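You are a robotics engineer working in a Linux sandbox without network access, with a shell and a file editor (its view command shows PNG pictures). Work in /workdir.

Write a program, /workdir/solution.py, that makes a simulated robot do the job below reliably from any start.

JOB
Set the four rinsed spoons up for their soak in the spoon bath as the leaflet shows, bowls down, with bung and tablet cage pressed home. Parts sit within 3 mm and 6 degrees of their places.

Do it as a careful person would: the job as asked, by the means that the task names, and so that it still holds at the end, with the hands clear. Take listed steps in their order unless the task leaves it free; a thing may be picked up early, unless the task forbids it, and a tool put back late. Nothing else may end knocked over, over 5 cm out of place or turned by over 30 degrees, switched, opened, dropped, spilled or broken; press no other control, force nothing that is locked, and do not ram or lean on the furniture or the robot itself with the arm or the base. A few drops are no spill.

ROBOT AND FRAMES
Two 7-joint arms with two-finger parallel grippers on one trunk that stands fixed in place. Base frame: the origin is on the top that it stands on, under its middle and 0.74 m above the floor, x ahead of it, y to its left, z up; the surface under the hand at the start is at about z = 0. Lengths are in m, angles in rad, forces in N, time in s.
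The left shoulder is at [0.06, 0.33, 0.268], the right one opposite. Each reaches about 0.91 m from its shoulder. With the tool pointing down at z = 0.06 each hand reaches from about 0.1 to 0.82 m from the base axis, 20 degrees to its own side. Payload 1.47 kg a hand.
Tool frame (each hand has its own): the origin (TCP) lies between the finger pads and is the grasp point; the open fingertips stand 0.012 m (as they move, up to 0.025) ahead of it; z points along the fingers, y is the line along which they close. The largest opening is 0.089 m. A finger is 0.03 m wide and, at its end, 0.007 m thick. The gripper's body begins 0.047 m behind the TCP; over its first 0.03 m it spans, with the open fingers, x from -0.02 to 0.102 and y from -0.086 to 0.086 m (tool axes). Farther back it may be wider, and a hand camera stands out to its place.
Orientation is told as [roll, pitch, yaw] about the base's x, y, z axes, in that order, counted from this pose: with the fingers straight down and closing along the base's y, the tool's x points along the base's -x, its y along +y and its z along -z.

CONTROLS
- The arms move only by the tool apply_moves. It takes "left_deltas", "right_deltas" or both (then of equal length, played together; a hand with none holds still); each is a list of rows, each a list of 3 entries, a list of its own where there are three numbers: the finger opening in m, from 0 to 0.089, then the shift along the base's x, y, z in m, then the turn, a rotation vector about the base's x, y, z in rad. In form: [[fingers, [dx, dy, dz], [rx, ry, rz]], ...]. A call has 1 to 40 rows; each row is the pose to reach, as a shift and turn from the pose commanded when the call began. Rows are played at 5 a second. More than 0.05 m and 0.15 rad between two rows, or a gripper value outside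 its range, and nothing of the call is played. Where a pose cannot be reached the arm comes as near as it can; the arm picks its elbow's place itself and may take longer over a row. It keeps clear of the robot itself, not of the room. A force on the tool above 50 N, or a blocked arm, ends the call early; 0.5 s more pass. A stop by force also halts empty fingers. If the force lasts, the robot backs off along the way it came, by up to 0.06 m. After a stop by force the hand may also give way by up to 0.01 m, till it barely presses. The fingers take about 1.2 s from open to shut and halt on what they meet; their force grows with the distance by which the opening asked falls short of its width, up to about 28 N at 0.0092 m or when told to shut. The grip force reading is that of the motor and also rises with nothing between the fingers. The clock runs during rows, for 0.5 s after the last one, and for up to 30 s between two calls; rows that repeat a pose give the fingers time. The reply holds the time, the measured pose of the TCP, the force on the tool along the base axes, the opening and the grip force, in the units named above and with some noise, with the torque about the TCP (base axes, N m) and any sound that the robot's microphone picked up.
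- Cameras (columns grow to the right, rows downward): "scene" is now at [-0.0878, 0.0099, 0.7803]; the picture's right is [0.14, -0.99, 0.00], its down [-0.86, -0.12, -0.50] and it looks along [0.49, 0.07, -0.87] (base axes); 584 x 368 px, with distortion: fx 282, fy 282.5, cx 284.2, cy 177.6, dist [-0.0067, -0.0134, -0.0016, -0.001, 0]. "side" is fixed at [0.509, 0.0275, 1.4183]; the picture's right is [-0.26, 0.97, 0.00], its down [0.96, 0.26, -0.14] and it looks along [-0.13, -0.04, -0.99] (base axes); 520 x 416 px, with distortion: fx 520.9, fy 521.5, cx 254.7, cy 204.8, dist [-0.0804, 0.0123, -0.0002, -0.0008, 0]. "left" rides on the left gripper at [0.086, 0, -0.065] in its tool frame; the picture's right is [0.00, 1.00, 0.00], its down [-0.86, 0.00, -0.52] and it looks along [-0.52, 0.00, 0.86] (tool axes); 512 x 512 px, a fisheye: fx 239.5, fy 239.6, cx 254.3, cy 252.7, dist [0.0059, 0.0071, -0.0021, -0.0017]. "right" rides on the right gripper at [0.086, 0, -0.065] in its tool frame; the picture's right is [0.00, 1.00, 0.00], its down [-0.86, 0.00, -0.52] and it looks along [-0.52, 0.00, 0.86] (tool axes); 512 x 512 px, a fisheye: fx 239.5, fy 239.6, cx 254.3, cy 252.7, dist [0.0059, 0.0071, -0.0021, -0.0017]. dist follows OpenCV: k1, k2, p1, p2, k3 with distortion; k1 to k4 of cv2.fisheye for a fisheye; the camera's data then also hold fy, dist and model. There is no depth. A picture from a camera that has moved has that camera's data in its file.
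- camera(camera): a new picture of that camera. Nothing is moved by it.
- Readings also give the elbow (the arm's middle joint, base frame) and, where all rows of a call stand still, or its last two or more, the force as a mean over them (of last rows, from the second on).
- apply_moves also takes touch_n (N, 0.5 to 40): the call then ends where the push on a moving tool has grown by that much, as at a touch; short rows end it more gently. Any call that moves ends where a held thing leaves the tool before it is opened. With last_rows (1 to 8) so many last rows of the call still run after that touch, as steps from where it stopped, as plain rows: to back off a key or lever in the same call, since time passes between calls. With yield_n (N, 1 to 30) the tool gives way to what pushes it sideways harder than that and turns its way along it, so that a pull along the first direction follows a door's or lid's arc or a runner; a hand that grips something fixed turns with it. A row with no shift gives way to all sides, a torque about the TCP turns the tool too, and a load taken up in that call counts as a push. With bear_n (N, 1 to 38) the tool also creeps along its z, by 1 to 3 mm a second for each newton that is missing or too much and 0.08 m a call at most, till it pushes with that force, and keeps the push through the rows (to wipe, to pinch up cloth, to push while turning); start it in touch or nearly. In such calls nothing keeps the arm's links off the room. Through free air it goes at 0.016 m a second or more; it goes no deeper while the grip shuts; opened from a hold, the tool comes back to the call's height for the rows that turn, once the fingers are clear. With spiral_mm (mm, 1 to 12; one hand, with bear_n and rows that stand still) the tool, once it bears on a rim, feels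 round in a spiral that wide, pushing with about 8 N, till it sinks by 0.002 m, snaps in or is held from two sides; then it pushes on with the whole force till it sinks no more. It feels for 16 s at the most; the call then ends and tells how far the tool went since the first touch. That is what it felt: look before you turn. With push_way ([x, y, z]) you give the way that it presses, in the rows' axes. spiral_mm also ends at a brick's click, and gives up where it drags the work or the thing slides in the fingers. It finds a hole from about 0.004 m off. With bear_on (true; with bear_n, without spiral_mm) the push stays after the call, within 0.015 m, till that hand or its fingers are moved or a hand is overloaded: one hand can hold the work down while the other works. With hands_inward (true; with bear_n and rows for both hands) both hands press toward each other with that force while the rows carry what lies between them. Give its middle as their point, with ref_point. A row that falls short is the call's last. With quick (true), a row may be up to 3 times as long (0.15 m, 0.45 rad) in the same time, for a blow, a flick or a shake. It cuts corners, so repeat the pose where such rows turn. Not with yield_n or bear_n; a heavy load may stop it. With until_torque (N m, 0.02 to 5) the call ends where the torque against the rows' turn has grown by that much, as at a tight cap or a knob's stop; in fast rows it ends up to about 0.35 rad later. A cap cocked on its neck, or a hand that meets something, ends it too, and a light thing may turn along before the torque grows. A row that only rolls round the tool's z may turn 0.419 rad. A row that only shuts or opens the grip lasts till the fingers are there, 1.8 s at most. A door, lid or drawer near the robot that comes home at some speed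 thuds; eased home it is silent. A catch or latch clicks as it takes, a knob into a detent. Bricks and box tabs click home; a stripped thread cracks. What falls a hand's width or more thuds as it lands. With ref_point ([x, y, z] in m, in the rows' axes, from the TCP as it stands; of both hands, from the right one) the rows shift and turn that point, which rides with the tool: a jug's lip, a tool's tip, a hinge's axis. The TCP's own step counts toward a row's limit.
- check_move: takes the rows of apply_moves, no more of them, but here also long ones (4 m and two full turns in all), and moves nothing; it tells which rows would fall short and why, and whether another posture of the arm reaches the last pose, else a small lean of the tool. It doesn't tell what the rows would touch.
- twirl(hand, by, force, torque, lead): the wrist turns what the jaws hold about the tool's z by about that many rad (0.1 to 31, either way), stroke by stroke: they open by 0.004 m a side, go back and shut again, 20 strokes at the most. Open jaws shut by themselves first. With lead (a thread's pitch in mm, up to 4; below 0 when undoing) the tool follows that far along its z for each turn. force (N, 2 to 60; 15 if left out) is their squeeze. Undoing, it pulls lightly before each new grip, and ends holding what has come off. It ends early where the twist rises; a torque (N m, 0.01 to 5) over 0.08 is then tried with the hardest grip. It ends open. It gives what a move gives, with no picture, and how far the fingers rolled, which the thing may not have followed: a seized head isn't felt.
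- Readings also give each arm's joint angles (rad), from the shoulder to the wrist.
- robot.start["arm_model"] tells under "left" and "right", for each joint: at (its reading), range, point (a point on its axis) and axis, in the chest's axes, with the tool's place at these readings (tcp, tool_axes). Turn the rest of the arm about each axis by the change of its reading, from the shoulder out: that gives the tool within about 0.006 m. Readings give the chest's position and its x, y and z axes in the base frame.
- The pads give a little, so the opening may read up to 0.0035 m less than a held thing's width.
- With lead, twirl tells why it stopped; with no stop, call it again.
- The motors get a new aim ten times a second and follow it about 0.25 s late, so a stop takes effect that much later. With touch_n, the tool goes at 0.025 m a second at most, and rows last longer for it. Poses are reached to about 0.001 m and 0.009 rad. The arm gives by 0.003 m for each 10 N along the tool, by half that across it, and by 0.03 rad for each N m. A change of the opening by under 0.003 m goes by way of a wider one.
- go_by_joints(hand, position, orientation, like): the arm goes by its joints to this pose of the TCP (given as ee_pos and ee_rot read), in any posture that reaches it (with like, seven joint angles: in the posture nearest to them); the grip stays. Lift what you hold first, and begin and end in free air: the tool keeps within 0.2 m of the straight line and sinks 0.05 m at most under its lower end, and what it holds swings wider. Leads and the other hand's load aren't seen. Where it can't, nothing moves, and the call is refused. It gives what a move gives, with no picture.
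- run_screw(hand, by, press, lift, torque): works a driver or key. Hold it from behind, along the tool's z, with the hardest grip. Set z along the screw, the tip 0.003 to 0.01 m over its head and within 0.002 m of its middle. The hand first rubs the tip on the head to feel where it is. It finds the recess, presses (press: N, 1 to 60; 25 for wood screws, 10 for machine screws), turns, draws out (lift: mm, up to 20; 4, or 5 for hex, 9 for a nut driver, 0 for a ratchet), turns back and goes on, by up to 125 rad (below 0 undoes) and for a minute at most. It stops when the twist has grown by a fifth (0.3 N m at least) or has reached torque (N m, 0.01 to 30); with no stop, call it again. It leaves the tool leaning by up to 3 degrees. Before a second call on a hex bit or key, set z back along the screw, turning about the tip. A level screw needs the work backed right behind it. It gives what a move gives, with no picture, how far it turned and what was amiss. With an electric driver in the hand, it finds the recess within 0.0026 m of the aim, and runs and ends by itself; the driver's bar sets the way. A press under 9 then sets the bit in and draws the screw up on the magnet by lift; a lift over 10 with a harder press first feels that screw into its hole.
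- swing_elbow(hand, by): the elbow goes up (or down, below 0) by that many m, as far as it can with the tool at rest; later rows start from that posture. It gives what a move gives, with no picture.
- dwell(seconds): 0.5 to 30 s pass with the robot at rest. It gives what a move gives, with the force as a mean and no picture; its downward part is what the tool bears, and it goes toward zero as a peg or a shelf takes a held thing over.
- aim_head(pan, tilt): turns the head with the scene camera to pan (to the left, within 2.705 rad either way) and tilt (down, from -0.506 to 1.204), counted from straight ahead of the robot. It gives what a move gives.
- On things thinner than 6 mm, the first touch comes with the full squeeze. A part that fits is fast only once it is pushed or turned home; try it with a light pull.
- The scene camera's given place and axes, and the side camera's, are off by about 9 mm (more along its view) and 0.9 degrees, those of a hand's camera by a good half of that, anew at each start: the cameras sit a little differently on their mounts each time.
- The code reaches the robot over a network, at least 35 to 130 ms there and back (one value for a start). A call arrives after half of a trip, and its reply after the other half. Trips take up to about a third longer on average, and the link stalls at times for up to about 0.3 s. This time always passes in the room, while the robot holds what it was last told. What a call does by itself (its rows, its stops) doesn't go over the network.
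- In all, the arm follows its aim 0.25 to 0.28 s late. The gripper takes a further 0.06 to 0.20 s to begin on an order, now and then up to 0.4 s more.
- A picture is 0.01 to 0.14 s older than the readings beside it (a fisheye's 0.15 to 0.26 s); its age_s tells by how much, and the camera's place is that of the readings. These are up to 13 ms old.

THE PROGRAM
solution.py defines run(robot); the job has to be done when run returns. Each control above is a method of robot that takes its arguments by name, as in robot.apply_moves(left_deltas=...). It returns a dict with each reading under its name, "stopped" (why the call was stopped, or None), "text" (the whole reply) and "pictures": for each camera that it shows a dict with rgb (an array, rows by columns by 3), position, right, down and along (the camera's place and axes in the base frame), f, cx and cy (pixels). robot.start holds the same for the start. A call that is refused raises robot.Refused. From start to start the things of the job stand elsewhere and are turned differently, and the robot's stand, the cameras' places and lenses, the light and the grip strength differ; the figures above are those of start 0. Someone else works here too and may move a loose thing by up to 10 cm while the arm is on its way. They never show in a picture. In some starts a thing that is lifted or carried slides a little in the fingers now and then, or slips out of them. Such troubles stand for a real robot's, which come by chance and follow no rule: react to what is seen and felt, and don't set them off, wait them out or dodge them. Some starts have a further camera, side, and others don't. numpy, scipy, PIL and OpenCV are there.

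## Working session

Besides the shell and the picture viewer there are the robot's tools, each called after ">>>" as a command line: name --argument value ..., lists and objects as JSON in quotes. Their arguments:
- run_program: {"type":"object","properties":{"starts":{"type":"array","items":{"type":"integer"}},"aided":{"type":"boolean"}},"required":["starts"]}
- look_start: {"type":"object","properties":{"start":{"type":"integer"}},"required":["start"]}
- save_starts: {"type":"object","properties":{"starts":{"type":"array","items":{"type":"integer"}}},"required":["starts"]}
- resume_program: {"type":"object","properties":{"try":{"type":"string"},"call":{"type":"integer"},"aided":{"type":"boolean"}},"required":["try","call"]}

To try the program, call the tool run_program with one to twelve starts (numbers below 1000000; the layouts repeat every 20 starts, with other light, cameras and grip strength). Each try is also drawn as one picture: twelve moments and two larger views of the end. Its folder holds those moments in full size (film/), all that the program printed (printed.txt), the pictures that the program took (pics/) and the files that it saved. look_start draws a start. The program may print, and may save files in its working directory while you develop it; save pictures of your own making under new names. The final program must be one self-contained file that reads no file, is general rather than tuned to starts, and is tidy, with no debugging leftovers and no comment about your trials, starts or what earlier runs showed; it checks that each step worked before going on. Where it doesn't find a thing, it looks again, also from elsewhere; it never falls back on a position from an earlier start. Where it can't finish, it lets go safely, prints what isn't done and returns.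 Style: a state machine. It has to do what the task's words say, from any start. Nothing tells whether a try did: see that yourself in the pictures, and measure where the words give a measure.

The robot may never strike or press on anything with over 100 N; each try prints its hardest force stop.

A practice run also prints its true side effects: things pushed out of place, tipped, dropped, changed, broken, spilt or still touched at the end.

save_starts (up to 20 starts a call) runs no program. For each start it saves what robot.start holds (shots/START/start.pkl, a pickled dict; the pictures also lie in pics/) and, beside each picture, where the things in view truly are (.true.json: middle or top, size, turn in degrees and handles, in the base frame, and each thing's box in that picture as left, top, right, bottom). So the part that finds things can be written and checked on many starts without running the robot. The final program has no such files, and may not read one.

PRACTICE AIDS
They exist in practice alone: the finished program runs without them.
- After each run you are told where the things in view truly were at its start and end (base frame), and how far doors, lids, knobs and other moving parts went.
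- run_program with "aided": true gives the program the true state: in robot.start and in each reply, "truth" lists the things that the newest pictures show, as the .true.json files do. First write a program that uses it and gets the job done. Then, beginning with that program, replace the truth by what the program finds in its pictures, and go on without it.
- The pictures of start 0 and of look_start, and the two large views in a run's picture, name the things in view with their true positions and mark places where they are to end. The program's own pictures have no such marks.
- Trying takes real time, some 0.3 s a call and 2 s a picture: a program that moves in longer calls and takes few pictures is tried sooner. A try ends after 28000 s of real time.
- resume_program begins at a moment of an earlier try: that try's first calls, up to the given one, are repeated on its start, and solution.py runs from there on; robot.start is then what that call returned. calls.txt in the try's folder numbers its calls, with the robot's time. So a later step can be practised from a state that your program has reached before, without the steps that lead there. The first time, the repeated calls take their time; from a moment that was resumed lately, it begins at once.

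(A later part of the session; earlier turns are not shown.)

```bash
cd /workdir; cat src/e_parts.py src/f_plan.py
```

```text
# ---------------------------------------------------------------- the parts

WHITE, BLACK = [(0.1, -0.04, -0.08), (1, 0.04, 0.08)], [(-3, -0.05, -0.05), (-0.7, 0.05, 0.06)]
GREEN, BLUE = [(-0.8, -0.8, -0.2), (0.1, -0.4, 0.05)], [(-1.5, -0.1, 0.2), (-0.2, 0.05, 0.9)]
BROWN, RED = [(-3, 0, -0.1), (-0.7, 0.15, 0.03)], [(-1, 0.6, -0.7), (0, 1.3, -0.3)]
STEEL = [(-0.6, -0.04, -0.05), (1, 0.04, 0.06)]
# How far a fit may move a part that stands level, and one that lies anyhow.
LEVEL, LOOSE = [4 * MM, 4 * MM, 0.7 * MM, 0.003, 0.003, 0.03], [4 * MM, 4 * MM, 4 * MM, 0.1, 0.06, 0.06]


@dataclass(eq=False)
class Part:
    """One thing to set into the bath. Sizes are in mm, in its own frame: x along it, z up from its foot."""
    name: str
    shape: Shape
    colour: list
    seat: tuple  # x, y, z and yaw in the bath's frame
    rests: tuple  # heights at which it stands level: on the table, and in its rack or the bath
    holds: list  # x, fingertip height and width of each place to grip it when upright
    typical: float  # what a good sighting scores
    pinches: tuple = (0,)  # x of each place to grip it when it has fallen over
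    rack: np.ndarray = None  # points on the rack that it may stand in at first
    snaps: bool = False
    pose: Pose = None
    origin: Pose = None
    level: bool = True
    gripped: bool = False
    slid: bool = False  # whether the last try only drew it aside
    seated: bool = False
    tries: int = 0
    misses: int = 0
    failed: list = field(default_factory=list)  # grasps that did not come off
    doubts: list = field(default_factory=list)  # poses at which it proved not to lie

    @property
    def round(self):
        return self.shape in (BUNG, TABLET, CAGE)

    @property
    def spans_bath(self):
        return not self.round and self.shape is not SPOON

    @property
    def hover(self):
        """A height of its foot at which it is still clear of its seat."""
        return 0.03 if self.round else 0.058

    def seats(self, bath):
        """All its poses in the bath that look like the leaflet."""
        count = 1 if self.shape is SPOON else 16 if self.shape in (BUNG, TABLET) else 2
        return [bath * Pose(np.array(self.seat[:3]) * MM, turn((self.seat[3] + n * 2 * np.pi / count) * Z)) for n in range(count)]

    def nearest_seat(self, bath):
        return min(self.seats(bath), key=lambda seat: np.linalg.norm(seat.offset(self.pose)[3:]))

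    def trust(self, pose):
        """Falls with each time that it was not found to lie like this."""
        times = sum(np.linalg.norm(pose(self.shape.middle) - doubt(self.shape.middle)) < 12 * MM
                    and pose.axes[:, 2] @ doubt.axes[:, 2] > 0.9 for doubt in self.doubts)
        return 0.8 ** min(times, 4)

    def settled(self, pose, level=False):
        """The pose kept out of the table and made exactly level if it nearly is, and whether it is."""
        height = min(self.rests, key=lambda rest: abs(rest * MM - pose.pos[2])) * MM
        if level or abs(pose.pos[2] - height) < 3 * MM and pose.axes[2, 2] > 0.99 and (self.round or abs(pose.axes[2, 0]) < 0.03):
            return Pose([*pose.pos[:2], height], turn(bearing(pose.axes[:, 0]) * Z)), True
        return pose + max(0, -pose(self.shape.points)[:, 2].min()) * Z, False

    def lies(self):
        """The ways it may lie, in groups: attitudes, yaws, whether it is level then, and how likely that is."""
        yaws = np.radians(np.arange(0, 360, 20 if self.round else 2.5))
        yield [Pose(height * MM * Z) for height in self.rests], yaws[:1 if self.round else 72 if self.spans_bath else 144], True, 1.0
        if not self.origin:
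            return
        if self.round:
            rolls = {BUNG: (35, 75, 119, 150, 180), TABLET: (30, 60, 90), CAGE: (30, 60, 90, 135, 180)}[self.shape]
            ends = [(height, height) for height in (0, 6, 14, 24, 36)]
        else:
            rolls = (0, 50, 90, 130, 180) if self.spans_bath else (0, 60, -60, 180)
            ends = list(itertools.product((0, 13, 26, 39, 52), repeat=2))
        for roll in rolls:
            poses = [Pose(axes=turn((a - b) / 190 * Y) @ turn(np.radians(roll) * X)) for a, b in ends]
            rolled = self.shape.points @ turn(np.radians(roll) * X)[2]
            yield [pose + ((a + b) / 2 * MM - rolled.min()) * Z for pose, (a, b) in zip(poses, ends)], yaws, False, 0.9 if roll in (0, 90, 119, 180) else 0.75


def list_parts():
    """The parts in the leaflet's order."""
    combs = [("blue comb", 12.4, BLUE, 34, 0.15, COMB_RAILS), ("white comb", 22.7, WHITE, -66, 0.13, COMB_RACK)]
    spoons = [("white spoon", WHITE, -70.5), ("first brown spoon", BROWN, -23.5), ("second brown spoon", BROWN, 23.5), ("red spoon", RED, 70.5)]
    places = (0, -7, 7, -10.5, 10.5)
    return [Part("bung", BUNG, BLACK, (*DRAIN, 7, 0), (0, 6), [(x, 9, 15.7) for x in places] + [(0, 10.5, 15.7)], 0.28, snaps=True),
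            Part("tablet", TABLET, WHITE, (*RING, 6, 0), (0, 6), [(x, 5, 22.6) for x in places], 0.38),
            Part("tablet cage", CAGE, GREEN, (*RING, 6, 0), (0, 6), [(x, 4, 36.5) for x in places] + [(0, 10.5, 36.5)], 0.5, snaps=True),
            *(Part(name, comb(gap), colour, (0, y, 6, 0), (0, 4), [(x, 12, 4.7) for x in (0, -20, 20, -40, 40, -55, 55)], typical, (0, -47, 47, -90, 90, -101, 101), rack)
              for name, gap, colour, y, typical, rack in combs),
            *(Part(name, SPOON, colour, (x, -0.2, 25, np.pi / 2), (0, 23), [(x, -0.4, 9.1) for x in (12.5, 6, -3)], 0.26, (12, -10, -28, 30, -65, 75), SPOON_RAILS)
              for name, colour, x in spoons),
            Part("weight bar", BAR, STEEL, (0, -16, 31, 0), (0, 4), [(0, 14, 8.1), (-47, 2, 8.1), (47, 2, 8.1)], 0.17, (0, -38, 38, -55, 55, -80, 80), COMB_RAILS)]


def turned_to_slots(pose, views):
    """The cage's pose turned to match its slots, and how clearly they show."""
    grid = np.array([[[x, y, 17] for x in np.arange(-3, 4) * 3.25] for y in range(-6, 7, 3)]) * MM
    poses = [pose.nudged([0, 0, 0, 0, 0, yaw]) for yaw in np.radians(np.arange(0, 180, 1.5))]
    points = np.array([p(grid) for p in poses]).reshape(-1, 7, 3)
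    stripes = np.array([1, -2, 2, -2, 2, -2, 1]) / 6
    contrasts = [(tone(view.colours(view.pixels(points)))[..., 0] @ stripes).reshape(len(poses), -1).mean(1)
                 for view in views if view.shows(pose(grid[2])).all()] or [np.zeros(len(poses))]
    best = np.argmax(np.sum(contrasts, 0))
    return poses[best], np.mean(contrasts, 0)[best]


def refine(part, pose, views, spread, screens=(), reaches=(7, 4, 2.5, 1.5)):
    """Fits the part to the nearest views; returns its pose and a score that also counts the cage's slots."""
    views = sorted(views, key=lambda view: np.linalg.norm(view.camera.pos - pose.pos))[:6]
    pose, score = fit(part.shape, pose, views, spread, reaches, screens)
    if part.shape is CAGE and pose.axes[2, 2] > 0.97:
        pose, clarity = turned_to_slots(pose, views)
        score *= np.clip(clarity / 0.08, 0.2, 1)
    return pose, score


@dataclass
class Sighting:
    pose: Pose
    level: bool
    promise: float  # what colour and likelihood make of the fit's score
    quality: float = 0.0  # near 1 for a true one


def held_pose(part, held, views):
    """Where the part sits in the tool's frame, now that it may have slid in the fingers."""
    views, ends = [view.mapped(~view.tool) for view in views], part.shape.across(held.axes[1])
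    guesses = [(0, 0, 1.0)] + [(x, 0, 0.8) for x in range(-14, 15, 2) if x] + [(0, z, 0.65 if part.spans_bath else 0.8) for z in range(2, 11, 2)]
    if not part.round:
        guesses += [(x, z, 0.6) for x in range(-10, 11, 2) for z in (4, 7) if x]
    found = []
    for x, z, chance in guesses:
        pose, score = fit(ends, held + [x * MM, 0, z * MM], views, [7e-4, 7e-4 if part.round else 2e-4, 4e-4, 1e-3, 7e-3, 1e-3], (3, 2, 2))
        found.append((score * chance, pose))
    _, pose = max(found, key=lambda guess: guess[0])
    return pose if part.round else fit(part.shape, pose, views, [1e-5, 7e-4, 1e-5, 1e-3, 1e-4, 5e-3], (3, 2))[0]


# ---------------------------------------------------------------- planning

MIDDLE, MEETING = np.array([0.36, 0.0, 0.0]), np.array([0.36, 0.0, 0.33])
STANDBY, ASIDE = 0.11, 0.14  # how far back from its grasp a hand waits, and how far aside it makes way
DETOUR = 7  # what it costs to set a part down on the way and grip it anew
PITCHES = (0, 0.2, -0.2, 0.4, -0.38, -0.55, 0.6, 0.9)


def posts(points):
    """The highest point over each small patch of the table, with a post of points under it."""
    points = points[np.argsort(-points[:, 2])]
    tops = points[np.unique((points[:, :2] / (4 * MM)).round(), axis=0, return_index=True)[1]]
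    return np.concatenate([tops[tops[:, 2] > drop] - drop * Z for drop in np.arange(0, 0.5, 0.02)])


def fixed_posts(arms):
    """Points on the head's mast, on the columns that carry the arms and along the wall."""
    circle = np.array([heading(angle) for angle in np.arange(0, 2 * np.pi, 0.15)])
    rings = [0.058 * circle + 0.45 * Z, 0.035 * circle + [0.043, 0, 0.45]]
    rings += [radius * circle + [*arm.shoulder[:2], top] for arm in arms for radius, top in ((0.062, 0.33), (0.071, 0.015))]
    return posts(np.concatenate([*rings, [[WALL, y, 0.45] for y in np.arange(-0.7, 0.7, 0.015)]]))


def gripper_prisms(opening):
    """The fingers, palm, camera and wrist, and the way they came: (x from, x to, half width, front, margin) in the tool's frame."""
    fingers = [(-0.015, 0.015, opening / 2 + out * MM, tip_reach(opening) - up * MM, 0)
               for up, out in ((0, 8), (15, 11), (35, 17), (45, 33), (56, 44))]
    body = [(-0.02, 0.02, 0.057, -0.047, 4 * MM), (0, 0.11, 0.02, -0.047, 4 * MM), (-0.048, 0.048, 0.057, -0.077, 6 * MM)]
    return np.array(fingers + body, np.float32)


def gripper_points(opening):
    """Points on the gripper, in the tool's frame."""
    return np.array([point for low, high, half, front, _ in gripper_prisms(opening) for point in
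                     itertools.product(np.linspace(low, high, 7), np.linspace(-half, half, 7), front - np.arange(0, 0.07, 0.015))])


def clearance(tool, opening, obstacles):
    """The gap between the gripper and the nearest obstacle point, below 0 where they overlap."""
    x, y, z = (~tool)(obstacles).astype(np.float32).T
    near = (np.abs(x - 0.03) < 0.12) & (np.abs(y) < 0.125) & (z < 0.065)
    x, y, z = x[near], np.abs(y[near]), z[near]
    return min(np.max([low - x, x - high, y - half, z - front], 0).min(initial=0.04) - margin
               for low, high, half, front, margin in gripper_prisms(opening))


def lowest(tool, opening):
    """The height of the gripper's lowest corner."""
    low, high, half, front, margin = gripper_prisms(opening).T
    x, y, z = tool.axes[2]
    return tool.pos[2] + np.min(np.minimum(x * low, x * high) - abs(y) * half + z * front - margin)


def crowding(gap):
    """What it costs to work with so small a gap."""
    return 3 * max(0, 1 - gap / (7 * MM)) ** 2 + max(0, 1 - gap / (20 * MM))


def cheapest(options, *extras, limit=25):
    """Yields the (cost, item) options, the cheapest first; each extra cost of an item is worked out only when needed."""
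    queue = [(cost, number, 0, item) for number, (cost, item) in enumerate(options)]
    heapq.heapify(queue)
    while queue and queue[0][0] < limit:
        cost, number, stage, item = heapq.heappop(queue)
        if stage == len(extras):
            yield cost, item
        else:
            heapq.heappush(queue, (cost + extras[stage](item), number, stage + 1, item))


def first(options, count):
    return itertools.islice(options, count)


def around(points, centre, radius=0.28):
    return points[np.linalg.norm(points[:, :2] - centre[:2], axis=1) < radius]


@dataclass(eq=False)
class Grasp:
    hold: Pose  # the tool in the part's frame
    width: float
    opening: float
    cost: float
    upright: bool = True
    arm: Arm = None
    sure: bool = True  # whether the fingers shut on the width expected
    drag: np.ndarray = None  # for shut fingers that only press on the part: the shift by which they draw it


def upright_grasps(part, first_yaw, turns=24, gaps=(9, 5, 3)):
    """The grasps from above in which the part can go into the bath."""
    yaws = first_yaw + np.arange(turns) * 2 * np.pi / turns if part.round else [0, np.pi]
    for (x, tips, width), yaw, pitch, gap in itertools.product(part.holds, yaws, PITCHES, gaps):
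        axes = tool_axes(yaw, pitch)
        raised = 0 if part.shape is SPOON else max(0, 15 * abs(np.sin(pitch)) + 1.5 - tips)
        tip = x * (heading(yaw) if part.round else X) + (tips + raised) * Z
        cost = (3 if part.round else 5) * abs(pitch) + (0.012 if part.spans_bath else 0.18) * abs(x - part.holds[0][0])
        cost += 0.3 * raised + 0.025 * (9 - gap) ** 2 + 0.2 * abs(tips - part.holds[0][1])
        yield Grasp(Pose(tip * MM, axes).back(tip_reach(width * MM)), width * MM, (width + 2 * gap) * MM, cost)


def pinch_grasps(part, floor):
    """Grasps from above on a part that lies anyhow, to set it down the right way up or to hand it over."""
    axis, points = part.pose.axes[:, 2 if part.round else 0], part.pose(part.shape.cloud)
    floor = max(floor - MM, points[:, 2].min() - 3 * MM)
    yaws = bearing(axis) + np.arange(0, 6.2, np.pi / (8 if abs(axis[2]) > 0.95 else 2 if part.round else 1))
    for x, yaw in itertools.product(part.pinches, yaws):
        frame = Pose(part.pose(part.shape.middle + x * MM * X), turn(yaw * Z))
        section = (~frame)(points)
        section = section[np.abs(section[:, 0]) < 13 * MM]
        sides = [section[side * section[:, 1] > (side * section[:, 1]).max() - MM].mean(0) for side in (1, -1)]
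        width = np.ptp(section[:, 1])
        contact = frame(np.mean(sides, 0) * [part.round, 1, 1] - abs(sides[0][2] - sides[1][2]) / 2 * Z)
        ways = list(itertools.product(PITCHES, (0, -7 * MM, 7 * MM), [8 * MM]))
        if part.snaps and axis[2] < -0.95:
            ways.append((0, 0, contact[2] - points[:, 2].max() + 7 * MM))
        for (pitch, shift, depth), gap in itertools.product(ways, (9 * MM, 4 * MM)):
            tool = Pose(contact, tool_axes(yaw, pitch)).nudged([shift, 0, depth - tip_reach(width), 0, 0, 0])
            raised = max(0, floor - lowest(tool, width))
            if raised * np.cos(pitch) < 6.2 * MM:
                cost = DETOUR + abs(pitch) + 0.1 * (9 + (raised + 2 * abs(shift) - gap) / MM) + 0.015 * abs(x)
                cost += DETOUR * (tool.axes[:, 1] @ axis) ** 2
                yield Grasp(~part.pose * (tool + raised * Z), width, width + 2 * gap, cost, upright=False)


def presses(part, floor):
    """Poses of the tool, in the part's frame, at which the shut fingertips stand on a low stretch of it; each with its cost."""
    cloud, yaws = part.shape.cloud, bearing(part.pose.axes[:, 0]) + np.arange(8) * np.pi / 4
    on_floor = part.pose(cloud)[:, 2].min() < floor + 3 * MM
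    for x, yaw, aside in itertools.product(part.pinches if on_floor else (), yaws, (0, -9, 9)):
        tool = Pose(part.pose(cloud[np.abs(cloud[:, 0] - x * MM) < 15 * MM].mean(0)), tool_axes(yaw)).nudged([aside * MM, 0, 0, 0, 0, 0])
        points = (~tool * part.pose)(cloud)
        top = points[(np.abs(points[:, :2]) < [15 * MM, 8 * MM]).all(1), 2].min(initial=1)
        if 0 < tool.pos[2] - top - floor < 0.026:
            yield 0.015 * abs(x) + 0.05 * abs(aside), ~part.pose * tool.back(tip_reach(0) - top)


def drags(points, obstacles):
    """Level shifts that take the points past the obstacles to where there is more room, the best first."""
    everything, low = cKDTree(obstacles[:, :2]), cKDTree(obstacles[obstacles[:, 2] < points[:, 2].max(), :2])

    def room(shift, tree=everything):
        return tree.query((points + shift)[:, :2], distance_upper_bound=0.05)[0].clip(0, 0.05)

    def rubbing(shift):
        gaps = np.array([room(k * shift, low) for k in np.linspace(0, 1, 16)])
        share = np.mean(gaps.min(0) < gaps[0].clip(0, 5 * MM) - 2.5 * MM)
        return 600 * share * np.linalg.norm(shift) if share < 0.3 else np.inf

    shifts = [length * heading(angle) for length in (0.04, 0.08, 0.12) for angle in np.arange(24) * np.pi / 12]
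    return cheapest([(10 - 200 * room(0.8 * shift).mean() + 5 * np.linalg.norm(points.mean(0) + shift - MIDDLE) + 5 * np.linalg.norm(shift), shift)
                     for shift in shifts if room(shift).mean() > room(0).mean() + 2 * MM], rubbing)


def followed(grasp, part, pose, floor):
    """The grasp carried over to a newly measured pose of the part."""
    if grasp.drag is not None:
        return replace(grasp, hold=Pose(grasp.hold.pos, pose.axes.T @ part.pose.axes @ grasp.hold.axes))
    if grasp.upright:
        return replace(grasp, hold=Pose(axes=pose.axes.T @ part.pose.axes) * grasp.hold) if part.round else grasp
    tool = part.pose * grasp.hold + (pose(part.shape.middle) - part.pose(part.shape.middle))
    return min((replace(other, arm=grasp.arm) for other in pinch_grasps(replace(part, pose=pose), floor)), default=grasp, key=lambda other:
               unlikeness(tool, pose * other.hold) + 30 * abs(other.opening - other.width - grasp.opening + grasp.width))


def unlikeness(pose, other):
    return np.linalg.norm(pose.offset(other) * [30, 30, 30, 1, 1, 1])


def squared(held, width):
    """The held pose of a long part, with its flanks turned flat against the pads."""
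    axis = max([*held.axes.T, *-held.axes.T], key=lambda axis: axis[1])
    pivot = Pose((tip_reach(width) - 4 * MM) * Z)
    return pivot * Pose(axes=turn(np.cross(axis, Y))) * ~pivot * held if axis[1] > 0.94 else held


def resting_pitch(part, held):
    """The tool's pitch at which the held part is most nearly upright or level, and what the table leaves wanting."""
    axis = held.axes[:, 2] if part.round else np.cross(Y, held.axes[:, 0]) * np.sign(held.axes[0, 0])
    beyond = wrap(np.arctan2(axis[0], -axis[2]) - 0.3)
    if part.shape is TABLET:
        beyond = wrap(2 * beyond) / 2
    return 0.3 + np.clip(beyond, -0.75, 0.75), max(0, abs(beyond) - 0.75)


def takings(part, giving):
    """The upright grasps that another hand has room for beside this one, the cheapest first."""
    giver, closing = giving.hold(gripper_points(giving.opening)), giving.hold.axes[:, 1]
    helps = resting_pitch(part, ~giving.hold)[1] > 0.7 if part.round else np.abs(closing).max() > 0.94
    options = [(grasp.cost, grasp) for grasp in upright_grasps(part, bearing(closing), 2, (9, 5))] if helps else []
    return cheapest(options, lambda grasp: crowding(clearance(grasp.hold, grasp.opening, giver) / 2 - MM), limit=DETOUR)


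def meetings(part, giving, taking, obstacles):
    """Poses of the part in the air at which two arms can both grip it, the easiest first."""
    options, grasps = [], (giving, taking)
    offered = np.r_[part.shape.points, giving.hold(gripper_points(giving.width))]
    for yaw, pitch, roll in itertools.product(np.arange(12) * np.pi / 6, (0, 0.6, -0.6), np.arange(12) * np.pi / 6):
        pose = Pose(axes=turn(yaw * Z) @ turn(pitch * Y) @ turn(roll * X))
        pose += MEETING - pose((giving.hold.pos + taking.hold.pos) / 2)
        options.append((sum(2 + (pose * grasp.hold).axes[:, 2] @ [-0.4, 1.5 * grasp.arm.outward, 0.8] for grasp in grasps), pose))

    def risk(pose):
        way = [(pose * taking.hold).back(STANDBY) + aside * taking.arm.outward * Y for aside in np.linspace(0, ASIDE, 5)]
        return crowding(min(*(clearance(tool, taking.opening, pose(offered)) for tool in way),
                            *(clearance(pose * grasp.hold, WIDE, obstacles) for grasp in grasps)) - 0.012)

    return cheapest(options, risk, lambda pose: sum(grasp.arm.posture(pose * grasp.hold)[0] for grasp in grasps), limit=9)


def routes(arm, goal, obstacles, load):
    """Lists of stops that lead the tool and the points of its load over the obstacles, the best first."""
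    obstacles = np.where(obstacles[:, 2:] > 0.08, obstacles * [1, 1, 1.35], obstacles)
    tree, start, options = cKDTree(obstacles), arm.aim, []
    open_place = np.array([max(0.34, min(start.pos[0], goal.pos[0])), (start.pos[1] + goal.pos[1]) / 2])
    for extra, detour in itertools.product((0, 0.04, 0.08, 0.12, 0.16, 0.2, 0.24, -0.09), (False, True)):
        height = min(max(min(start.pos[2], 0.22), goal.pos[2]) + extra, 0.36)
        stops = [backed(start, height), backed(goal, height)]
        if detour:
            stops[1:1] = [Pose([*open_place, max(height, stop.pos[2])], stop.axes) for stop in stops]
        options.append((3 * abs(extra) + 0.3 * detour, stops))

    def risk(stops):
        poses = [pose for a, b in zip(stops, stops[1:]) for pose in arm.path(a, b, 0.025)]
        costs = [crowding(min(clearance(pose, arm.width, obstacles), tree.query(pose(load), distance_upper_bound=0.04)[0].min()) - 6 * MM)
                 for pose in poses]
        return 0.5 * np.max(costs) + 2 * np.mean(costs)

    best = None
    for cost, stops in cheapest(options, risk, limit=np.inf):
        best = cost if best is None else best
        if cost < best + 3:
            yield [*stops, goal]
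```

```bash
cd /workdir; cat src/g_table.py src/dbg.py
```

```text
# ---------------------------------------------------------------- the table

TABLE = np.array([0.02, -0.56]), np.array([0.74, 0.56])
RELEASE_GAP, LOW = 9 * MM, 0.068


class Table:
    """What is known about the bath, the parts and whatever else stands about."""

    def __init__(self, arms):
        self.parts, self.bath, self.overview = list_parts(), None, []
        self.clutter, self.fixtures = np.zeros((0, 3)), fixed_posts(arms)

    def waiting(self):
        return [part for part in self.parts if not part.seated]

    def others(self, part):
        return [other for other in self.parts if other.pose and other is not part]

    def in_bath(self, pose):
        return np.abs((~self.bath)(pose.pos)[:2]).max() < 0.11

    def outset(self, points):
        """How far the points lie outside the inner face of the bath's wall."""
        return (np.abs((~self.bath)(points)[:, :2]) - [HALF_BATH, HALF_BATH + 2 * MM]).max(1)

    def floor(self, pose):
        return FLOOR * self.in_bath(pose)

    def obstacles(self, part):
        """Points on everything but the part and what it is to cover."""
        others = [other.pose(other.shape.cloud) for other in self.others(part) if not (other.seated and other.seat == part.seat)]
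        return np.concatenate([self.clutter, self.fixtures, self.bath(BATH.points), self.bath(GUIDES), *others])

    def screens(self, part):
        """The other parts in the bath, which may hide something."""
        return [(other.shape, other.pose) for other in self.others(part) if self.in_bath(other.pose)]

    def explained(self, points):
        """Which points lie over the bath, a part or the rack round it."""
        ours = self.outset(points) < 0.04
        for part in self.others(None):
            ours |= cKDTree(part.pose(part.shape.skin)[:, :2]).query(points[:, :2])[0] < (12 if part.round else 27) * MM
        return ours

    def note_clutter(self, clouds):
        sure, unsure = confirmed(clouds)
        self.clutter = posts(np.r_[sure[~self.explained(sure) | (sure[:, 2] > LOW)], unsure[~self.explained(unsure)]])

    def note(self, part, sighting):
        """Notes where a part lies; the first time, it leaves the clutter and tells where its rack is."""
        part.pose, part.level = part.settled(sighting.pose, sighting.level)
        if not part.origin:
            part.origin = part.pose
            self.clutter = self.clutter[~self.explained(self.clutter) | (self.clutter[:, 2] > LOW)]
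            if part.pose.pos[2] > MM and not part.round:
                self.fixtures = np.r_[self.fixtures, posts(part.pose(part.rack))]

    def chance(self, part, pose):
        """How well it goes with the bath and the other parts that the part should lie like this."""
        points, skin = pose(part.shape.points), pose(part.shape.skin)
        low = self.outset(points[points[:, 2] < 0.042])
        if (low < -4 * MM).any() and ((low > 8 * MM).any() or not part.origin):
            return 0.0
        in_parts = sum(np.mean(other.shape.tree.query((~other.pose)(skin), distance_upper_bound=4 * MM)[0] < 1) for other in self.others(part))
        in_rim = np.mean((np.abs(self.outset(skin) - 4 * MM) < 5 * MM) & (np.abs(skin[:, 2] - 0.05) < 3.5 * MM))
        squash = [1, 1, 0.25]
        in_racks = np.mean(cKDTree(self.fixtures * squash).query((skin + 13 * MM * Z) * squash, distance_upper_bound=3.5 * MM)[0] < 1)
        return np.clip(1.3 - 2 * in_parts - 7 * in_rim - 1.5 * in_racks, 0, 1)

    def support(self, part, pose, others):
        """How well the pose goes with resting on the table, in the bath, or on one of the other points."""
        points, along = pose(part.shape.cloud), part.shape.cloud[:, 0]
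        heights = points[:, 2] - FLOOR * (self.outset(points) < 0)
        gaps = np.minimum(heights, others.query(points, distance_upper_bound=0.02)[0] - 3 * MM)
        misfit = max(gaps[along < 25 * MM].min(), gaps[along > -25 * MM].min(), -heights.min())
        return np.interp(misfit, [1.5 * MM, 5 * MM], [1, 0.6])

    def familiar(self, part, pose):
        """How well the pose fits something else that was there from the beginning."""
        if not part.origin or any(np.linalg.norm((other.origin(part.shape.middle) - pose(part.shape.middle))[:2]) < 12 * MM
                                  for other in self.parts if other.origin and other.shape is part.shape):
            return 0.0
        views = sorted(self.overview, key=lambda view: np.linalg.norm(view.camera.pos - pose.pos))[:4]
        return fit(part.shape, pose, views, [MM, MM, MM, 0.005, 0.005, 0.005], (2, 1.5))[1]

    def judged(self, part, sightings, views):
        """The sightings fitted to the views and rated, the best first."""
        rated, others = [], cKDTree(self.obstacles(part))
        for sighting in sightings:
            spread = [4 * MM, 4 * MM, 2 * MM, *LEVEL[3:]] if sighting.level else LOOSE
            pose, score = refine(part, sighting.pose, views, spread, self.screens(part), (4, 3, 2, 1.5))
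            score -= max(0, self.familiar(part, pose) - 0.25 * score)
            score *= self.chance(part, pose) * (self.support(part, pose, others) * part.trust(pose) if part.origin else 1)
            rated.append(replace(sighting, pose=pose, quality=score * sighting.promise))
        return sorted(rated, key=lambda sighting: -sighting.quality)

    def sightings(self, part, chart, views):
        """Places in the chart where the part may lie, the best first."""
        found, middle = [], part.shape.middle
        for attitudes, yaws, level, likelihood in part.lies():
            places = (place for place in chart.search(part.shape, part.colour, attitudes, yaws, 40) if self.chance(part, place[0]) > 0.3)
            found += [(pose, level, agreement, likelihood / part.typical) for pose, agreement in first(places, 6)]

        def shared(pose):
            """The chart tells where a comb or the bar is, but not which way up."""
            return max(agreement for other, _, agreement, _ in found if np.linalg.norm((other(middle) - pose(middle))[:2]) < 12 * MM)

        return self.judged(part, [Sighting(pose, level, weight * (shared(pose) if part.spans_bath else agreement))
                                  for pose, level, agreement, weight in found], views)

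    def track_bath(self, views, screens):
        """Brings the pose of the bath and of what is in it up to date; returns whether it was seen."""
        spread = [5 * MM, 5 * MM, 0.7 * MM, 0.001, 0.001, 0.03]
        pose, score = fit(MARKED_BATH, self.bath, views, spread, (7, 4, 2.5, 1.5), screens)
        if score < 0.45:
            pose, _ = find_bath(views[-1:], self.bath.pos - 0.14, self.bath.pos + 0.14)
            pose, score = fit(MARKED_BATH, nearest_turn(pose or self.bath, self.bath), views[-1:], spread, (4, 2.5, 1.5))
        if score < 0.4:
            return False
        for part in self.parts:
            if part.seated:
                part.pose = pose * ~self.bath * part.pose
        self.bath = pose
        return True

    def check(self, part, views):
        """Notes by sight whether the part sits where it should."""
        seat = part.nearest_seat(self.bath)
        part.pose, score = refine(part, seat, views, LEVEL, self.screens(part))
        offset = seat.offset(part.pose)
        part.level = True
        near = np.linalg.norm(offset[:3]) < (4 if part.spans_bath else 2.5) * MM and (part.round or abs(offset[5]) < 0.08)
        part.seated = part.snaps or (score > 0.2 and near)

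    def seats(self, part, grasp):
        """The part's seats that suit the grasp, with what each costs, the cheapest first."""
        arm, hold, obstacles = grasp.arm, grasp.hold, around(self.obstacles(part), self.bath.pos)
        options = [(0.05 * abs(arm.twist(seat * hold) - arm.twist(arm.tool)), seat)
                   for seat in part.seats(self.bath) if lowest(seat * hold, grasp.width) > FLOOR]
        return cheapest(options, lambda seat: crowding(clearance(seat * hold, grasp.width + RELEASE_GAP, obstacles) + 2 * MM),
                        lambda seat: arm.posture(seat * hold)[0], limit=DETOUR * max(2, part.tries / 2))

    def seating_cost(self, part, grasp):
        return next(self.seats(part, grasp), [DETOUR * max(2, part.tries / 2)])[0] / 2

    def gap(self, part, grasp):
        return clearance(part.pose * grasp.hold, grasp.opening, around(self.obstacles(part), part.pose.pos))

    def priced(self, part, arms, grasps, sequel):
        """The grasps by either arm with what each costs, counting what has to follow, the cheapest first."""
        pose, obstacles = part.pose, around(self.obstacles(part), part.pose.pos)

        def effort(grasp):
            tool = pose * grasp.hold
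            repeats = sum(0.3 + 2 * np.exp(-4 * unlikeness(tool, old) ** 2) for arm, old in part.failed if arm is grasp.arm)
            return repeats + 3 * max(0, -grasp.arm.outward * tool.pos[1]) + 20 * tool.axes[2, 1] ** 2

        def hidden(grasp):
            eye = (~self.bath * pose * grasp.hold).back(STANDBY)(CAMERA_PLACE)
            return 3 * np.mean(BATH.hides(eye, (~self.bath * pose)(part.shape.skin[:30]))) ** 2

        return cheapest([(grasp.cost, replace(grasp, arm=arm)) for grasp in grasps for arm in arms], effort,
                        lambda grasp: crowding(clearance(pose * grasp.hold, grasp.opening, obstacles)), hidden,
                        lambda grasp: max(grasp.arm.posture((pose * grasp.hold).back(back))[0] for back in (0, STANDBY)), sequel, limit=35)

    def grasps(self, part, arms):
        """The ways to take hold of the part, the cheapest first."""
        pose, floor = part.pose, self.floor(part.pose)
        grasps = [] if part.round and part.level else list(pinch_grasps(part, floor))
        if part.level or not part.round:
            column = min(arms, key=lambda arm: np.linalg.norm(arm.shoulder - pose.pos)).shoulder
            grasps += [grasp for grasp in upright_grasps(part, bearing((~pose)(column))) if (pose * grasp.hold).axes[2, 2] < -0.55
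                       and lowest(pose * grasp.hold, grasp.opening) > floor - 1.5 * MM]

        def sequel(grasp):
            if grasp.upright:
                return self.seating_cost(part, grasp)
            unturned = 6 * resting_pitch(part, ~grasp.hold)[1] if part.round else DETOUR
            return min(unturned, next(takings(part, grasp), [np.inf])[0])

        return self.priced(part, arms, grasps, sequel)

    def slides(self, part, arms):
        """The ways to draw the part into the open under the fingertips, the cheapest first."""
        obstacles, holds = around(self.obstacles(part), part.pose.pos, 0.35), list(presses(part, self.floor(part.pose)))
        grasps = [Grasp(hold, 0, 0, cost + extra, upright=False, drag=shift)
                  for cost, shift in first(drags(part.pose(some(part.shape.cloud, 80)), obstacles), 8) for extra, hold in holds]

        def sequel(grasp):
            way = [part.pose * grasp.hold + k * grasp.drag for k in np.linspace(0, 1, 9)]
            gap = min(clearance(tool, 0, obstacles) for tool in way)
            return crowding(gap) + grasp.arm.posture(way[-1])[0] if gap > 0 else np.inf

        return self.priced(part, arms, grasps, sequel)

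    def free_places(self, part, grasp, held):
        """Poses of the tool at which the held part comes to rest on the open table, the best first."""
        arm, obstacles, options = grasp.arm, self.obstacles(part), []
        points, tree, (pitch, _) = held(part.shape.points), cKDTree(obstacles[:, :2]), resting_pitch(part, held)
        grid = np.array(list(itertools.product(np.arange(0.18, 0.58, 0.02), np.arange(-0.39, 0.4, 0.03), [0])))
        grid = grid[np.abs((~self.bath)(grid)[:, :2]).max(1) > 0.13]
        for yaw in np.arange(12) * np.pi / 6:
            tool = Pose(axes=tool_axes(yaw, pitch))
            tool += -min(tool(points)[:, 2].min(), lowest(tool, grasp.width) - MM) * Z
            room = tree.query((grid[:, None] + tool(some(points, 30)))[..., :2], distance_upper_bound=0.08)[0].min(1)
            options += [(2 * crowding(gap / 4) + 3 * np.linalg.norm(place - MIDDLE) + 0.2 * abs(arm.twist(tool + place)), tool + place)
                        for place, gap in zip(grid, room) if gap > 0.012]
        return cheapest(options, lambda tool: crowding(clearance(tool, grasp.opening, around(obstacles, tool.pos))),
                        lambda tool: arm.posture(tool)[0])


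import json, time as _time, traceback, pickle, random as _random
LOG = []
TAG = ['']
JOB = []
DROP = {}
def _j(v):
    if isinstance(v, Pose): return dict(pos=v.pos.tolist(), axes=v.axes.tolist())
    if isinstance(v, np.ndarray): return v.tolist()
    if isinstance(v, (np.floating, np.integer, np.bool_)): return v.item()
    if isinstance(v, (list, tuple)): return [_j(u) for u in v]
    if isinstance(v, dict): return {k: _j(u) for k, u in v.items()}
    if isinstance(v, (str, int, float, bool)) or v is None: return v
    return getattr(v, 'name', getattr(v, 'side', None))
def note(tag, **k): LOG.append(dict(tag=tag, **_j(k)))
class Spy:
    def __init__(self, robot): self.r, self.start, self.Refused, self.n, self.pic = robot, robot.start, robot.Refused, 0, 0
    def __getattr__(self, name):
        def call(**k):
            self.n += 1; job = JOB[0]; drop = False
            if name == 'apply_moves' and job.held is not None and TAG[0] == 'carry' and job.part.name in DROP and job.arm.side + '_deltas' in k:
                key = job.arm.side + '_deltas'; rows = k[key]; n = DROP[job.part.name]
                if n < len(rows):
                    rows = (rows + rows[-1:])[:n + 2]; drop = True; del DROP[job.part.name]
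                    k[key] = [[job.arm.width + 0.01 if i >= n else r[0], r[1], r[2]] for i, r in enumerate(rows)]
                else: DROP[job.part.name] -= len(rows)
            try: r = getattr(self.r, name)(**k)
            except self.Refused as e:
                note('refused', call=name, n=self.n, why=str(e)[:200]); raise
            if drop:
                self.n += 1; r = self.r.apply_moves(**{key: [[0, [0, 0, 0], [0, 0, 0]]]}); r['stopped'] = 'INJECTED drop'
            if name == 'camera':
                self.pic += 1; a = [a for a in job.arms if a.side == k['camera']][0]
                note(TAG[0], pic=self.pic, n=self.n, side=a.side, pos=a.tool.pos + a.bias, axes=a.tool.axes, w=a.width, truth=r.get('truth', []), mount=a.mount, bias=a.bias)
            elif name == 'check_move': note('check', n=self.n, text=r['text'])
            elif name != 'dwell':
                s = k.get('hand') or ('left' if 'left_deltas' in k else 'right')
                note('call', call=name, n=self.n, side=s, t=r['time'], pos=r[s + '_ee_pos'], rot=r[s + '_ee_rot'], w=r[s + '_grip_width'], F=r[s + '_ft_force'], T=r[s + '_torque'], aim=[a for a in job.arms if a.side == s][0].aim, last=(k.get(s + '_deltas') or [None])[-1], q=r[s + '_joint angles'], stop=r['stopped'], heard=r.get('heard'), goal=k.get('position'), gori=k.get('orientation'),
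                     opt={a: b for a, b in k.items() if a in ('touch_n', 'bear_n', 'spiral_mm')}, text=[l for l in r['text'].split('\n') if not l.startswith(('left_', 'right_', 'chest', 'head', 'time', 'truth', 'stopped', 'heard')) and 'joints allow' not in l])
            return r
        return call
def _state(name):
    f = getattr(Job, name)
    def g(self):
        TAG[0] = name; t = _time.process_time(); T = self.table
        note('state', state=name, name=self.part and self.part.name, n=self.arms[0].robot.n, pose=self.part and self.part.pose, level=self.part and self.part.level, bath=T.bath, held=self.held, seat=self.seat,
             **(dict(poses={p.name: p.pose for p in T.parts}, seated=[p.name for p in T.parts if p.seated]) if name in ('find', 'inspect', 'reach') else {}))
        try: r = f(self)
        except GiveUp as e:
            note('giveup', why=str(e))
            if not SKIP or self.held or name == 'survey': raise
            print('skip', e); self.part.seated = self.part.snaps = True; self.part.pose = Pose([2, 2, 0]); r = self.choose
        note('cpu', state=name, s=_time.process_time() - t)
        if name == 'survey' and len(T.clutter):
            note('parts', poses={p.name: p.pose for p in T.parts}, mounts={a.side: a.mount for a in self.arms}, bias={a.side: a.bias for a in self.arms}, bath=T.bath); np.savez('clutter.npz', clutter=T.clutter.astype(np.float32), fixtures=T.fixtures.astype(np.float32))
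        if name == 'choose' and r == self.reach and self.part.name == UNTIL: return self.finish
        if name == 'release': json.dump(LOG, open('log.json', 'w'))
        return r
    g.__name__ = name; setattr(Job, name, g)
for _n in 'survey choose find reach grip slide retreat withdraw offer take_over carry align feel insert missed release inspect put_back dropped stop finish'.split(): _state(_n)
def _spy(owner, name, show):
    f = getattr(owner, name) if owner else globals()[name]
    def g(*a, **k):
        r = f(*a, **k); note(name, **show(a, r)); return r
    setattr(owner, name, g) if owner else globals().__setitem__(name, g)
_spy(Job, 'plan', lambda a, r: dict(none=True) if r is None else dict(drag=r.drag, side=r.arm.side, tool=a[0].part.pose * r.hold, hold=r.hold, opening=r.opening, upright=r.upright, width=r.width, gap=clearance(a[0].part.pose * r.hold, r.opening, a[0].table.obstacles(a[0].part))))
_spy(Table, 'track_bath', lambda a, r: dict(ok=r, bath=a[0].bath))
_spy(None, 'held_pose', lambda a, r: dict(held=a[1], best=r))
_spy(Table, 'judged', lambda a, r: dict(name=a[1].name, found=[(s.quality, s.pose, s.level, s.promise) for s in r[:5]], views=len(a[3])))
_refine = refine
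def refine(*a, **k):
    r = _refine(*a, **k)
    if TAG[0] not in ('survey', 'find'): note('refine', name=a[0].name, was=a[1], pose=r[0], score=r[1])
    return r
def run(robot):
    job = Job(Spy(robot)); JOB.append(job)
    rnd = _random.Random(str(robot.start['left_joint angles']) + str(robot.start['pictures']['left']['cx']) + str(SEED))
    for p in rnd.sample([p for p in job.table.parts if any(w in p.name for w in INJECT)], COUNT): DROP[p.name] = rnd.randint(2, 16)
    try: job.run()
    except Exception: print(traceback.format_exc()[-900:])
    finally: json.dump(LOG, open('log.json', 'w'))
INJECT, COUNT, SEED, SKIP, UNTIL = [], 0, 0, False, None
```

```bash
cd /workdir; sed -n 1,260p src/h_job.py
```

```text
# ---------------------------------------------------------------- the job

# Eye, twist and pitch of the left hand's camera; the right hand mirrors them.
STATIONS = [([0.38, 0.40, 0.37], -1.6, 0.45), ([0.28, 0.24, 0.35], 0.0, 0.4), ([0.44, 0.22, 0.36], 1.6, 0.45), ([0.30, 0.02, 0.34], -0.9, 0.3)]
# Twist, distance, height and pitch of the views round the bath.
BATH_VIEWS = [(-2.14, 0.07, 0.20, 0.0), (-0.74, 0.0, 0.24, 0.45), (0.76, 0.07, 0.19, 0.0), (2.06, 0.02, 0.22, 0.3)]
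SEARCH_PLACES = [np.array([x, y, 0]) for x in (0.25, 0.5) for y in (-0.38, -0.13, 0.13, 0.38)]
HOVER, MOST_TRIES = 0.085, 30
# Offsets in mm across the fingers, tried in turn when a round part catches on the way down.
SEARCH = (0, 0, 1.2, -1.2, 2.4, -2.4)


class GiveUp(Exception):
    pass


class Job:
    """The state machine: each state is a method that returns the next one."""

    def __init__(self, robot):
        self.arms = [Arm(robot, side) for side in ("left", "right")]
        self.table = Table(self.arms)
        self.part = self.grasp = self.taking = self.held = self.seat = None
        self.views, self.surveys, self.unsure = [], 0, False

    @property
    def arm(self):
        return self.grasp.arm

    def run(self):
        state = self.survey
        while state:
            try:
                state = state()
            except (GiveUp, self.arms[0].robot.Refused) as trouble:
                print(f"Stopped: {trouble}.")
                state = self.stop if state not in (self.stop, self.finish) else None

    # ---- moving about

    def other(self, arm):
        return self.arms[arm is self.arms[0]]

    def use(self, arm):
        """Takes the other arm out of the way."""
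        self.other(arm).park()
        return arm

    def holding(self):
        return self.held is not None and abs(self.arm.width - self.grasp.width) < min(4 * MM, self.grasp.width / 2)

    def travel(self, arm, goal):
        """Takes the tool to the goal, over whatever is in the way; returns whether it got there."""
        load = self.held(some(self.part.shape.points, 80)) if self.held else np.zeros((1, 3))
        for stops in first(routes(arm, goal, self.table.obstacles(self.part), load), 6):
            if arm.can_follow(stops):
                return all(arm.at(stop) or arm.move(stop, 0.025 if self.held else 0.04) for stop in stops)
        arm.rise()
        return any(arm.swing(backed(goal, height)) and arm.can_follow([goal]) for height in (HIGH, 0.2)) and arm.move(goal)

    def look_from(self, options):
        """Views from the best of the (cost, (arm, poses)) options that can be reached."""
        obstacles = self.table.obstacles(self.part)
        options = cheapest(options, lambda option: crowding(min(clearance(pose, WIDE, obstacles) for pose in option[1]) - 15 * MM),
                           lambda option: option[0].posture(option[1][0])[0] / 4, limit=8)
        for _, (arm, poses) in first(options, 8):
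            arm.grip = WIDE
            if self.use(arm).can_reach(poses[0]) and self.travel(arm, poses[0]):
                return [arm.look() for pose in poses if arm.at(pose) or arm.move(pose, rest=1)]
        return []

    def look_down(self, place, side_on=False):
        """Three views from over the place, a few centimetres apart."""
        options = []
        for arm, twist, height, inward in itertools.product(self.arms, (0, -1.3, 1.3), (0.24, 0.33), (0, 0.07, 0.14)):
            eye = (place + inward * unit(MIDDLE - place)) * [1, 1, 0] + height * Z
            eye += 0.03 * heading(arm.facing(eye) + twist * arm.outward)
            poses = [arm.viewpoint(eye, twist, 0.45) + 0.035 * heading(angle) for angle in (np.pi, -1.05, 1.05)]
            options.append((4 * (height + inward) + np.linalg.norm(eye - arm.shoulder) + 0.5 * (side_on != bool(twist)), (arm, poses)))
        return self.look_from(options)

    def look_round(self, place):
        """Slanting views of the place from three sides."""
        views, facing = [], min(self.arms, key=lambda arm: np.linalg.norm(arm.tool.pos - place)).facing(place)
        for side in (-2.0, 0, 2.0):
            options = []
            for arm, swerve, height, away in itertools.product(self.arms, (0, -0.35, 0.35, -0.7, 0.7), (0.17, 0.21, 0.27), (0.17, 0.12, 0.07)):
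                axes = tool_axes(facing + side + swerve)
                eye = place * [1, 1, 0] + away * axes[:, 0] + height * Z
                cost = abs(swerve) + 8 * (height - away) + 2 * np.linalg.norm(arm.tool.pos - place)
                options.append((cost, (arm, [Pose(eye - axes @ CAMERA_PLACE, axes)])))
            views += self.look_from(options)
        return views

    def plan(self, ways):
        """The cheapest of the ways to get at the part for which the robot itself leaves room, if any."""
        part = self.part

        def hindrance(grasp):
            arm, tool = self.use(grasp.arm), part.pose * grasp.hold
            if not (arm.can_reach(tool) and arm.can_reach(tool.back(STANDBY))):
                return np.inf
            seats = list(first(self.table.seats(part, grasp), 4 * grasp.upright))
            return DETOUR * (bool(seats) and not any(arm.can_reach(seat * grasp.hold) for _, seat in seats))

        best, checks_left = (np.inf, None), dict.fromkeys(self.arms, 75)
        for cost, grasp in ways(part, self.arms):
            if cost >= best[0] or not any(checks_left.values()):
                break
            if checks_left[grasp.arm]:
                checks_left[grasp.arm] -= 1
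                best = min(best, (cost + hindrance(grasp), grasp), key=lambda option: option[0])
        return best[1]

    def enclose(self, grasp):
        """Brings the open fingers round the part; returns whether they got there."""
        arm, tool = grasp.arm, self.part.pose * grasp.hold
        arm.move(tool.back(0.045))
        arm.move(tool, 0.004, touch_n=4)
        if not (arm.reply["stopped"] or arm.at(tool, MM)) and arm.at(tool, 4 * MM):
            arm.move(arm.aim + (tool.pos - arm.tool.pos), touch_n=4)
        return arm.at(tool, 6 * MM, 0.06) and (~tool)(arm.tool.pos)[2] > -3.5 * MM

    def take_hold(self, grasp):
        """Shuts the fingers; returns the part's pose in the tool's frame if they have it."""
        arm, tool = grasp.arm, self.part.pose * grasp.hold
        if arm.reply["stopped"]:
            arm.move(arm.aim.back(1.2 * MM))
        arm.fingers(0.0)
        arm.play([arm.aim])
        fits = abs(arm.width - grasp.width) < min(4 * MM, grasp.width / 2)
        if not fits and (grasp.upright or arm.width < 1.2 * MM):
            arm.fingers(grasp.opening)
            return None
        grasp.width, grasp.sure = arm.width, fits or self.part.round
        held = ~grasp.hold + (~arm.tool)(tool.pos) * [1, 0, 1]
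        return held if self.part.round else squared(held, grasp.width)

    def lift(self):
        """Raises the held part clear of the bath's rim."""
        aim = self.arm.aim
        rise = max(0, HOVER - (aim * self.held)(self.part.shape.points)[:, 2].min())
        self.arm.move(aim + rise * Z if self.table.in_bath(aim) else backed(aim, aim.pos[2] + rise), 0.015)

    def set_down(self):
        """Stands the held part on the open table, as upright as the hold allows; returns whether it did."""
        arm = self.arm
        self.lift()
        for _, tool in first(self.table.free_places(self.part, self.grasp, self.held), 8):
            if self.holding() and arm.can_reach(tool) and self.travel(arm, tool + HOVER * Z) and self.holding():
                if arm.move(tool + 0.02 * Z, 0.008, touch_n=4):
                    arm.move(tool + -2 * MM * Z, 0.0015, touch_n=3)
                self.let_go(self.grasp.width + 2 * RELEASE_GAP)
                return True
        return False

    def let_go(self, opening):
        """Eases off, opens the fingers that far and draws them out."""
        arm = self.arm
        self.part.pose, self.held, arm.grip = arm.tool * self.held, None, opening
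        arm.play([arm.aim + 0.3 * MM * max(0, arm.force[2]) * Z] * 4)
        arm.move(arm.aim + (0.14 - arm.aim.pos[2]) * Z if self.table.in_bath(arm.aim) else backed(arm.aim, 0.14), 0.015)

    def over_seat(self, height):
        """The tool's pose with the held part over its seat and the part's foot at that height."""
        seat = self.table.bath * self.seat
        return seat * ~self.held + (height - seat.pos[2]) * Z

    # ---- the states

    def survey(self):
        """Both hands look over the table: camera mounts, bath, parts and clutter."""
        self.surveys += 1
        if self.surveys > 3:
            raise GiveUp("the bath was not found")
        table, overview, clouds = self.table, [], []
        for arm in self.arms:
            self.use(arm)
            arm.mount, arm.bias, triples = np.zeros(6), np.zeros(3), []
            for eye, twist, pitch in STATIONS:
                station = arm.viewpoint(np.array(eye) * [1, arm.outward, 1], twist + 0.3 * (self.surveys - 1), pitch)
                if arm.swing(station):
                    triples.append([arm.look()])
                    for shift in (0.04 * X, -0.04 * arm.outward * Y):
                        arm.move(station + shift)
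                        triples[-1].append(arm.look())
            views = [triple[0] for triple in triples]
            guess, _ = max((find_bath([view], (0.1, -0.25), (0.55, 0.25), rough=True) for view in views),
                           key=lambda found: found[1], default=(None, 0))
            if guess is None:
                return self.survey
            for twist, distance, height, pitch in BATH_VIEWS:
                eye = guess.pos * [1, 1, 0] - distance * heading(arm.facing(guess.pos) + twist * arm.outward) + height * Z
                if arm.swing(arm.viewpoint(eye, twist, pitch)):
                    views.append(arm.look())
            arm.park()
            bath, score = calibrate(views, guess)
            if score < 0.5:
                return self.survey
            arm.bias = bath.pos[2] * Z
            arm.take(arm.reply)
            table.bath = bath + -arm.bias
            triples = [[view.mapped(Pose(-arm.bias)) for view in triple] for triple in triples]
            overview += [triple[0] for triple in triples]
            clouds += [relief([ahead, start, aside]) for start, ahead, aside in triples]
        chart, table.overview = Chart(overview, *TABLE), overview
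        for part in sorted(table.parts, key=lambda part: -part.typical):
            found = table.sightings(part, chart, overview)
            if found and found[0].quality > 0.55:
                table.note(part, found[0])
        table.note_clutter(clouds)
        return self.choose

    def choose(self):
        """Takes up whatever lies loose in the bath, or else the first part that is not yet in its place."""
        if self.unsure:
            return self.inspect
        waiting = self.table.waiting()
        if not waiting:
            return self.finish
        self.part = [waiting[0], *(part for part in waiting if part.pose and self.table.in_bath(part.pose))][-1]
        self.part.tries += 1
        if self.part.tries > MOST_TRIES:
            raise GiveUp(f"the {self.part.name} would not go into its place")
        return self.reach if self.part.pose else self.find

    def find(self):
        """Looks for the part again: round where it was last, then all over the table."""
        part, table, best = self.part, self.table, Sighting(None, True, 0)
        last = (part.pose or table.bath).pos
        for number, place in enumerate([last, last, *sorted(SEARCH_PLACES, key=lambda place: np.linalg.norm(place - last))]):
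            views = self.look_down(place, side_on=number == 1)
            found = table.sightings(part, Chart(views, place - 0.2, place + 0.2), views) if views else []
            if found and found[0].quality > 0.35:
                views += self.look_round(found[0].pose(part.shape.middle))
                better = table.judged(part, found[:10], views)[0]
                if better.quality > best.quality:
                    best, self.views = better, views
            if best.quality > 0.55:
                break
        if best.quality < 0.3:
            raise GiveUp(f"the {part.name} was not found")
        table.note(part, best)
        if np.linalg.norm(part.pose.pos - table.bath.pos) < 0.17:
            table.track_bath(self.views[:3], table.screens(None))
        return self.choose

    def reach(self):
        """Brings the fingers over the part and measures it from two distances."""
        part, table = self.part, self.table
        grasp = self.plan(table.grasps)
        if not (part.slid or grasp and table.gap(part, grasp) > (len(part.failed) - 3 * part.round) * MM):
            grasp = self.plan(table.slides) or grasp
        part.slid = grasp is not None and grasp.drag is not None
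        if not grasp:
            part.doubts.append(part.pose)
            return self.find
        self.grasp, arm, views = grasp, self.use(grasp.arm), [] if part.level else list(self.views)
```

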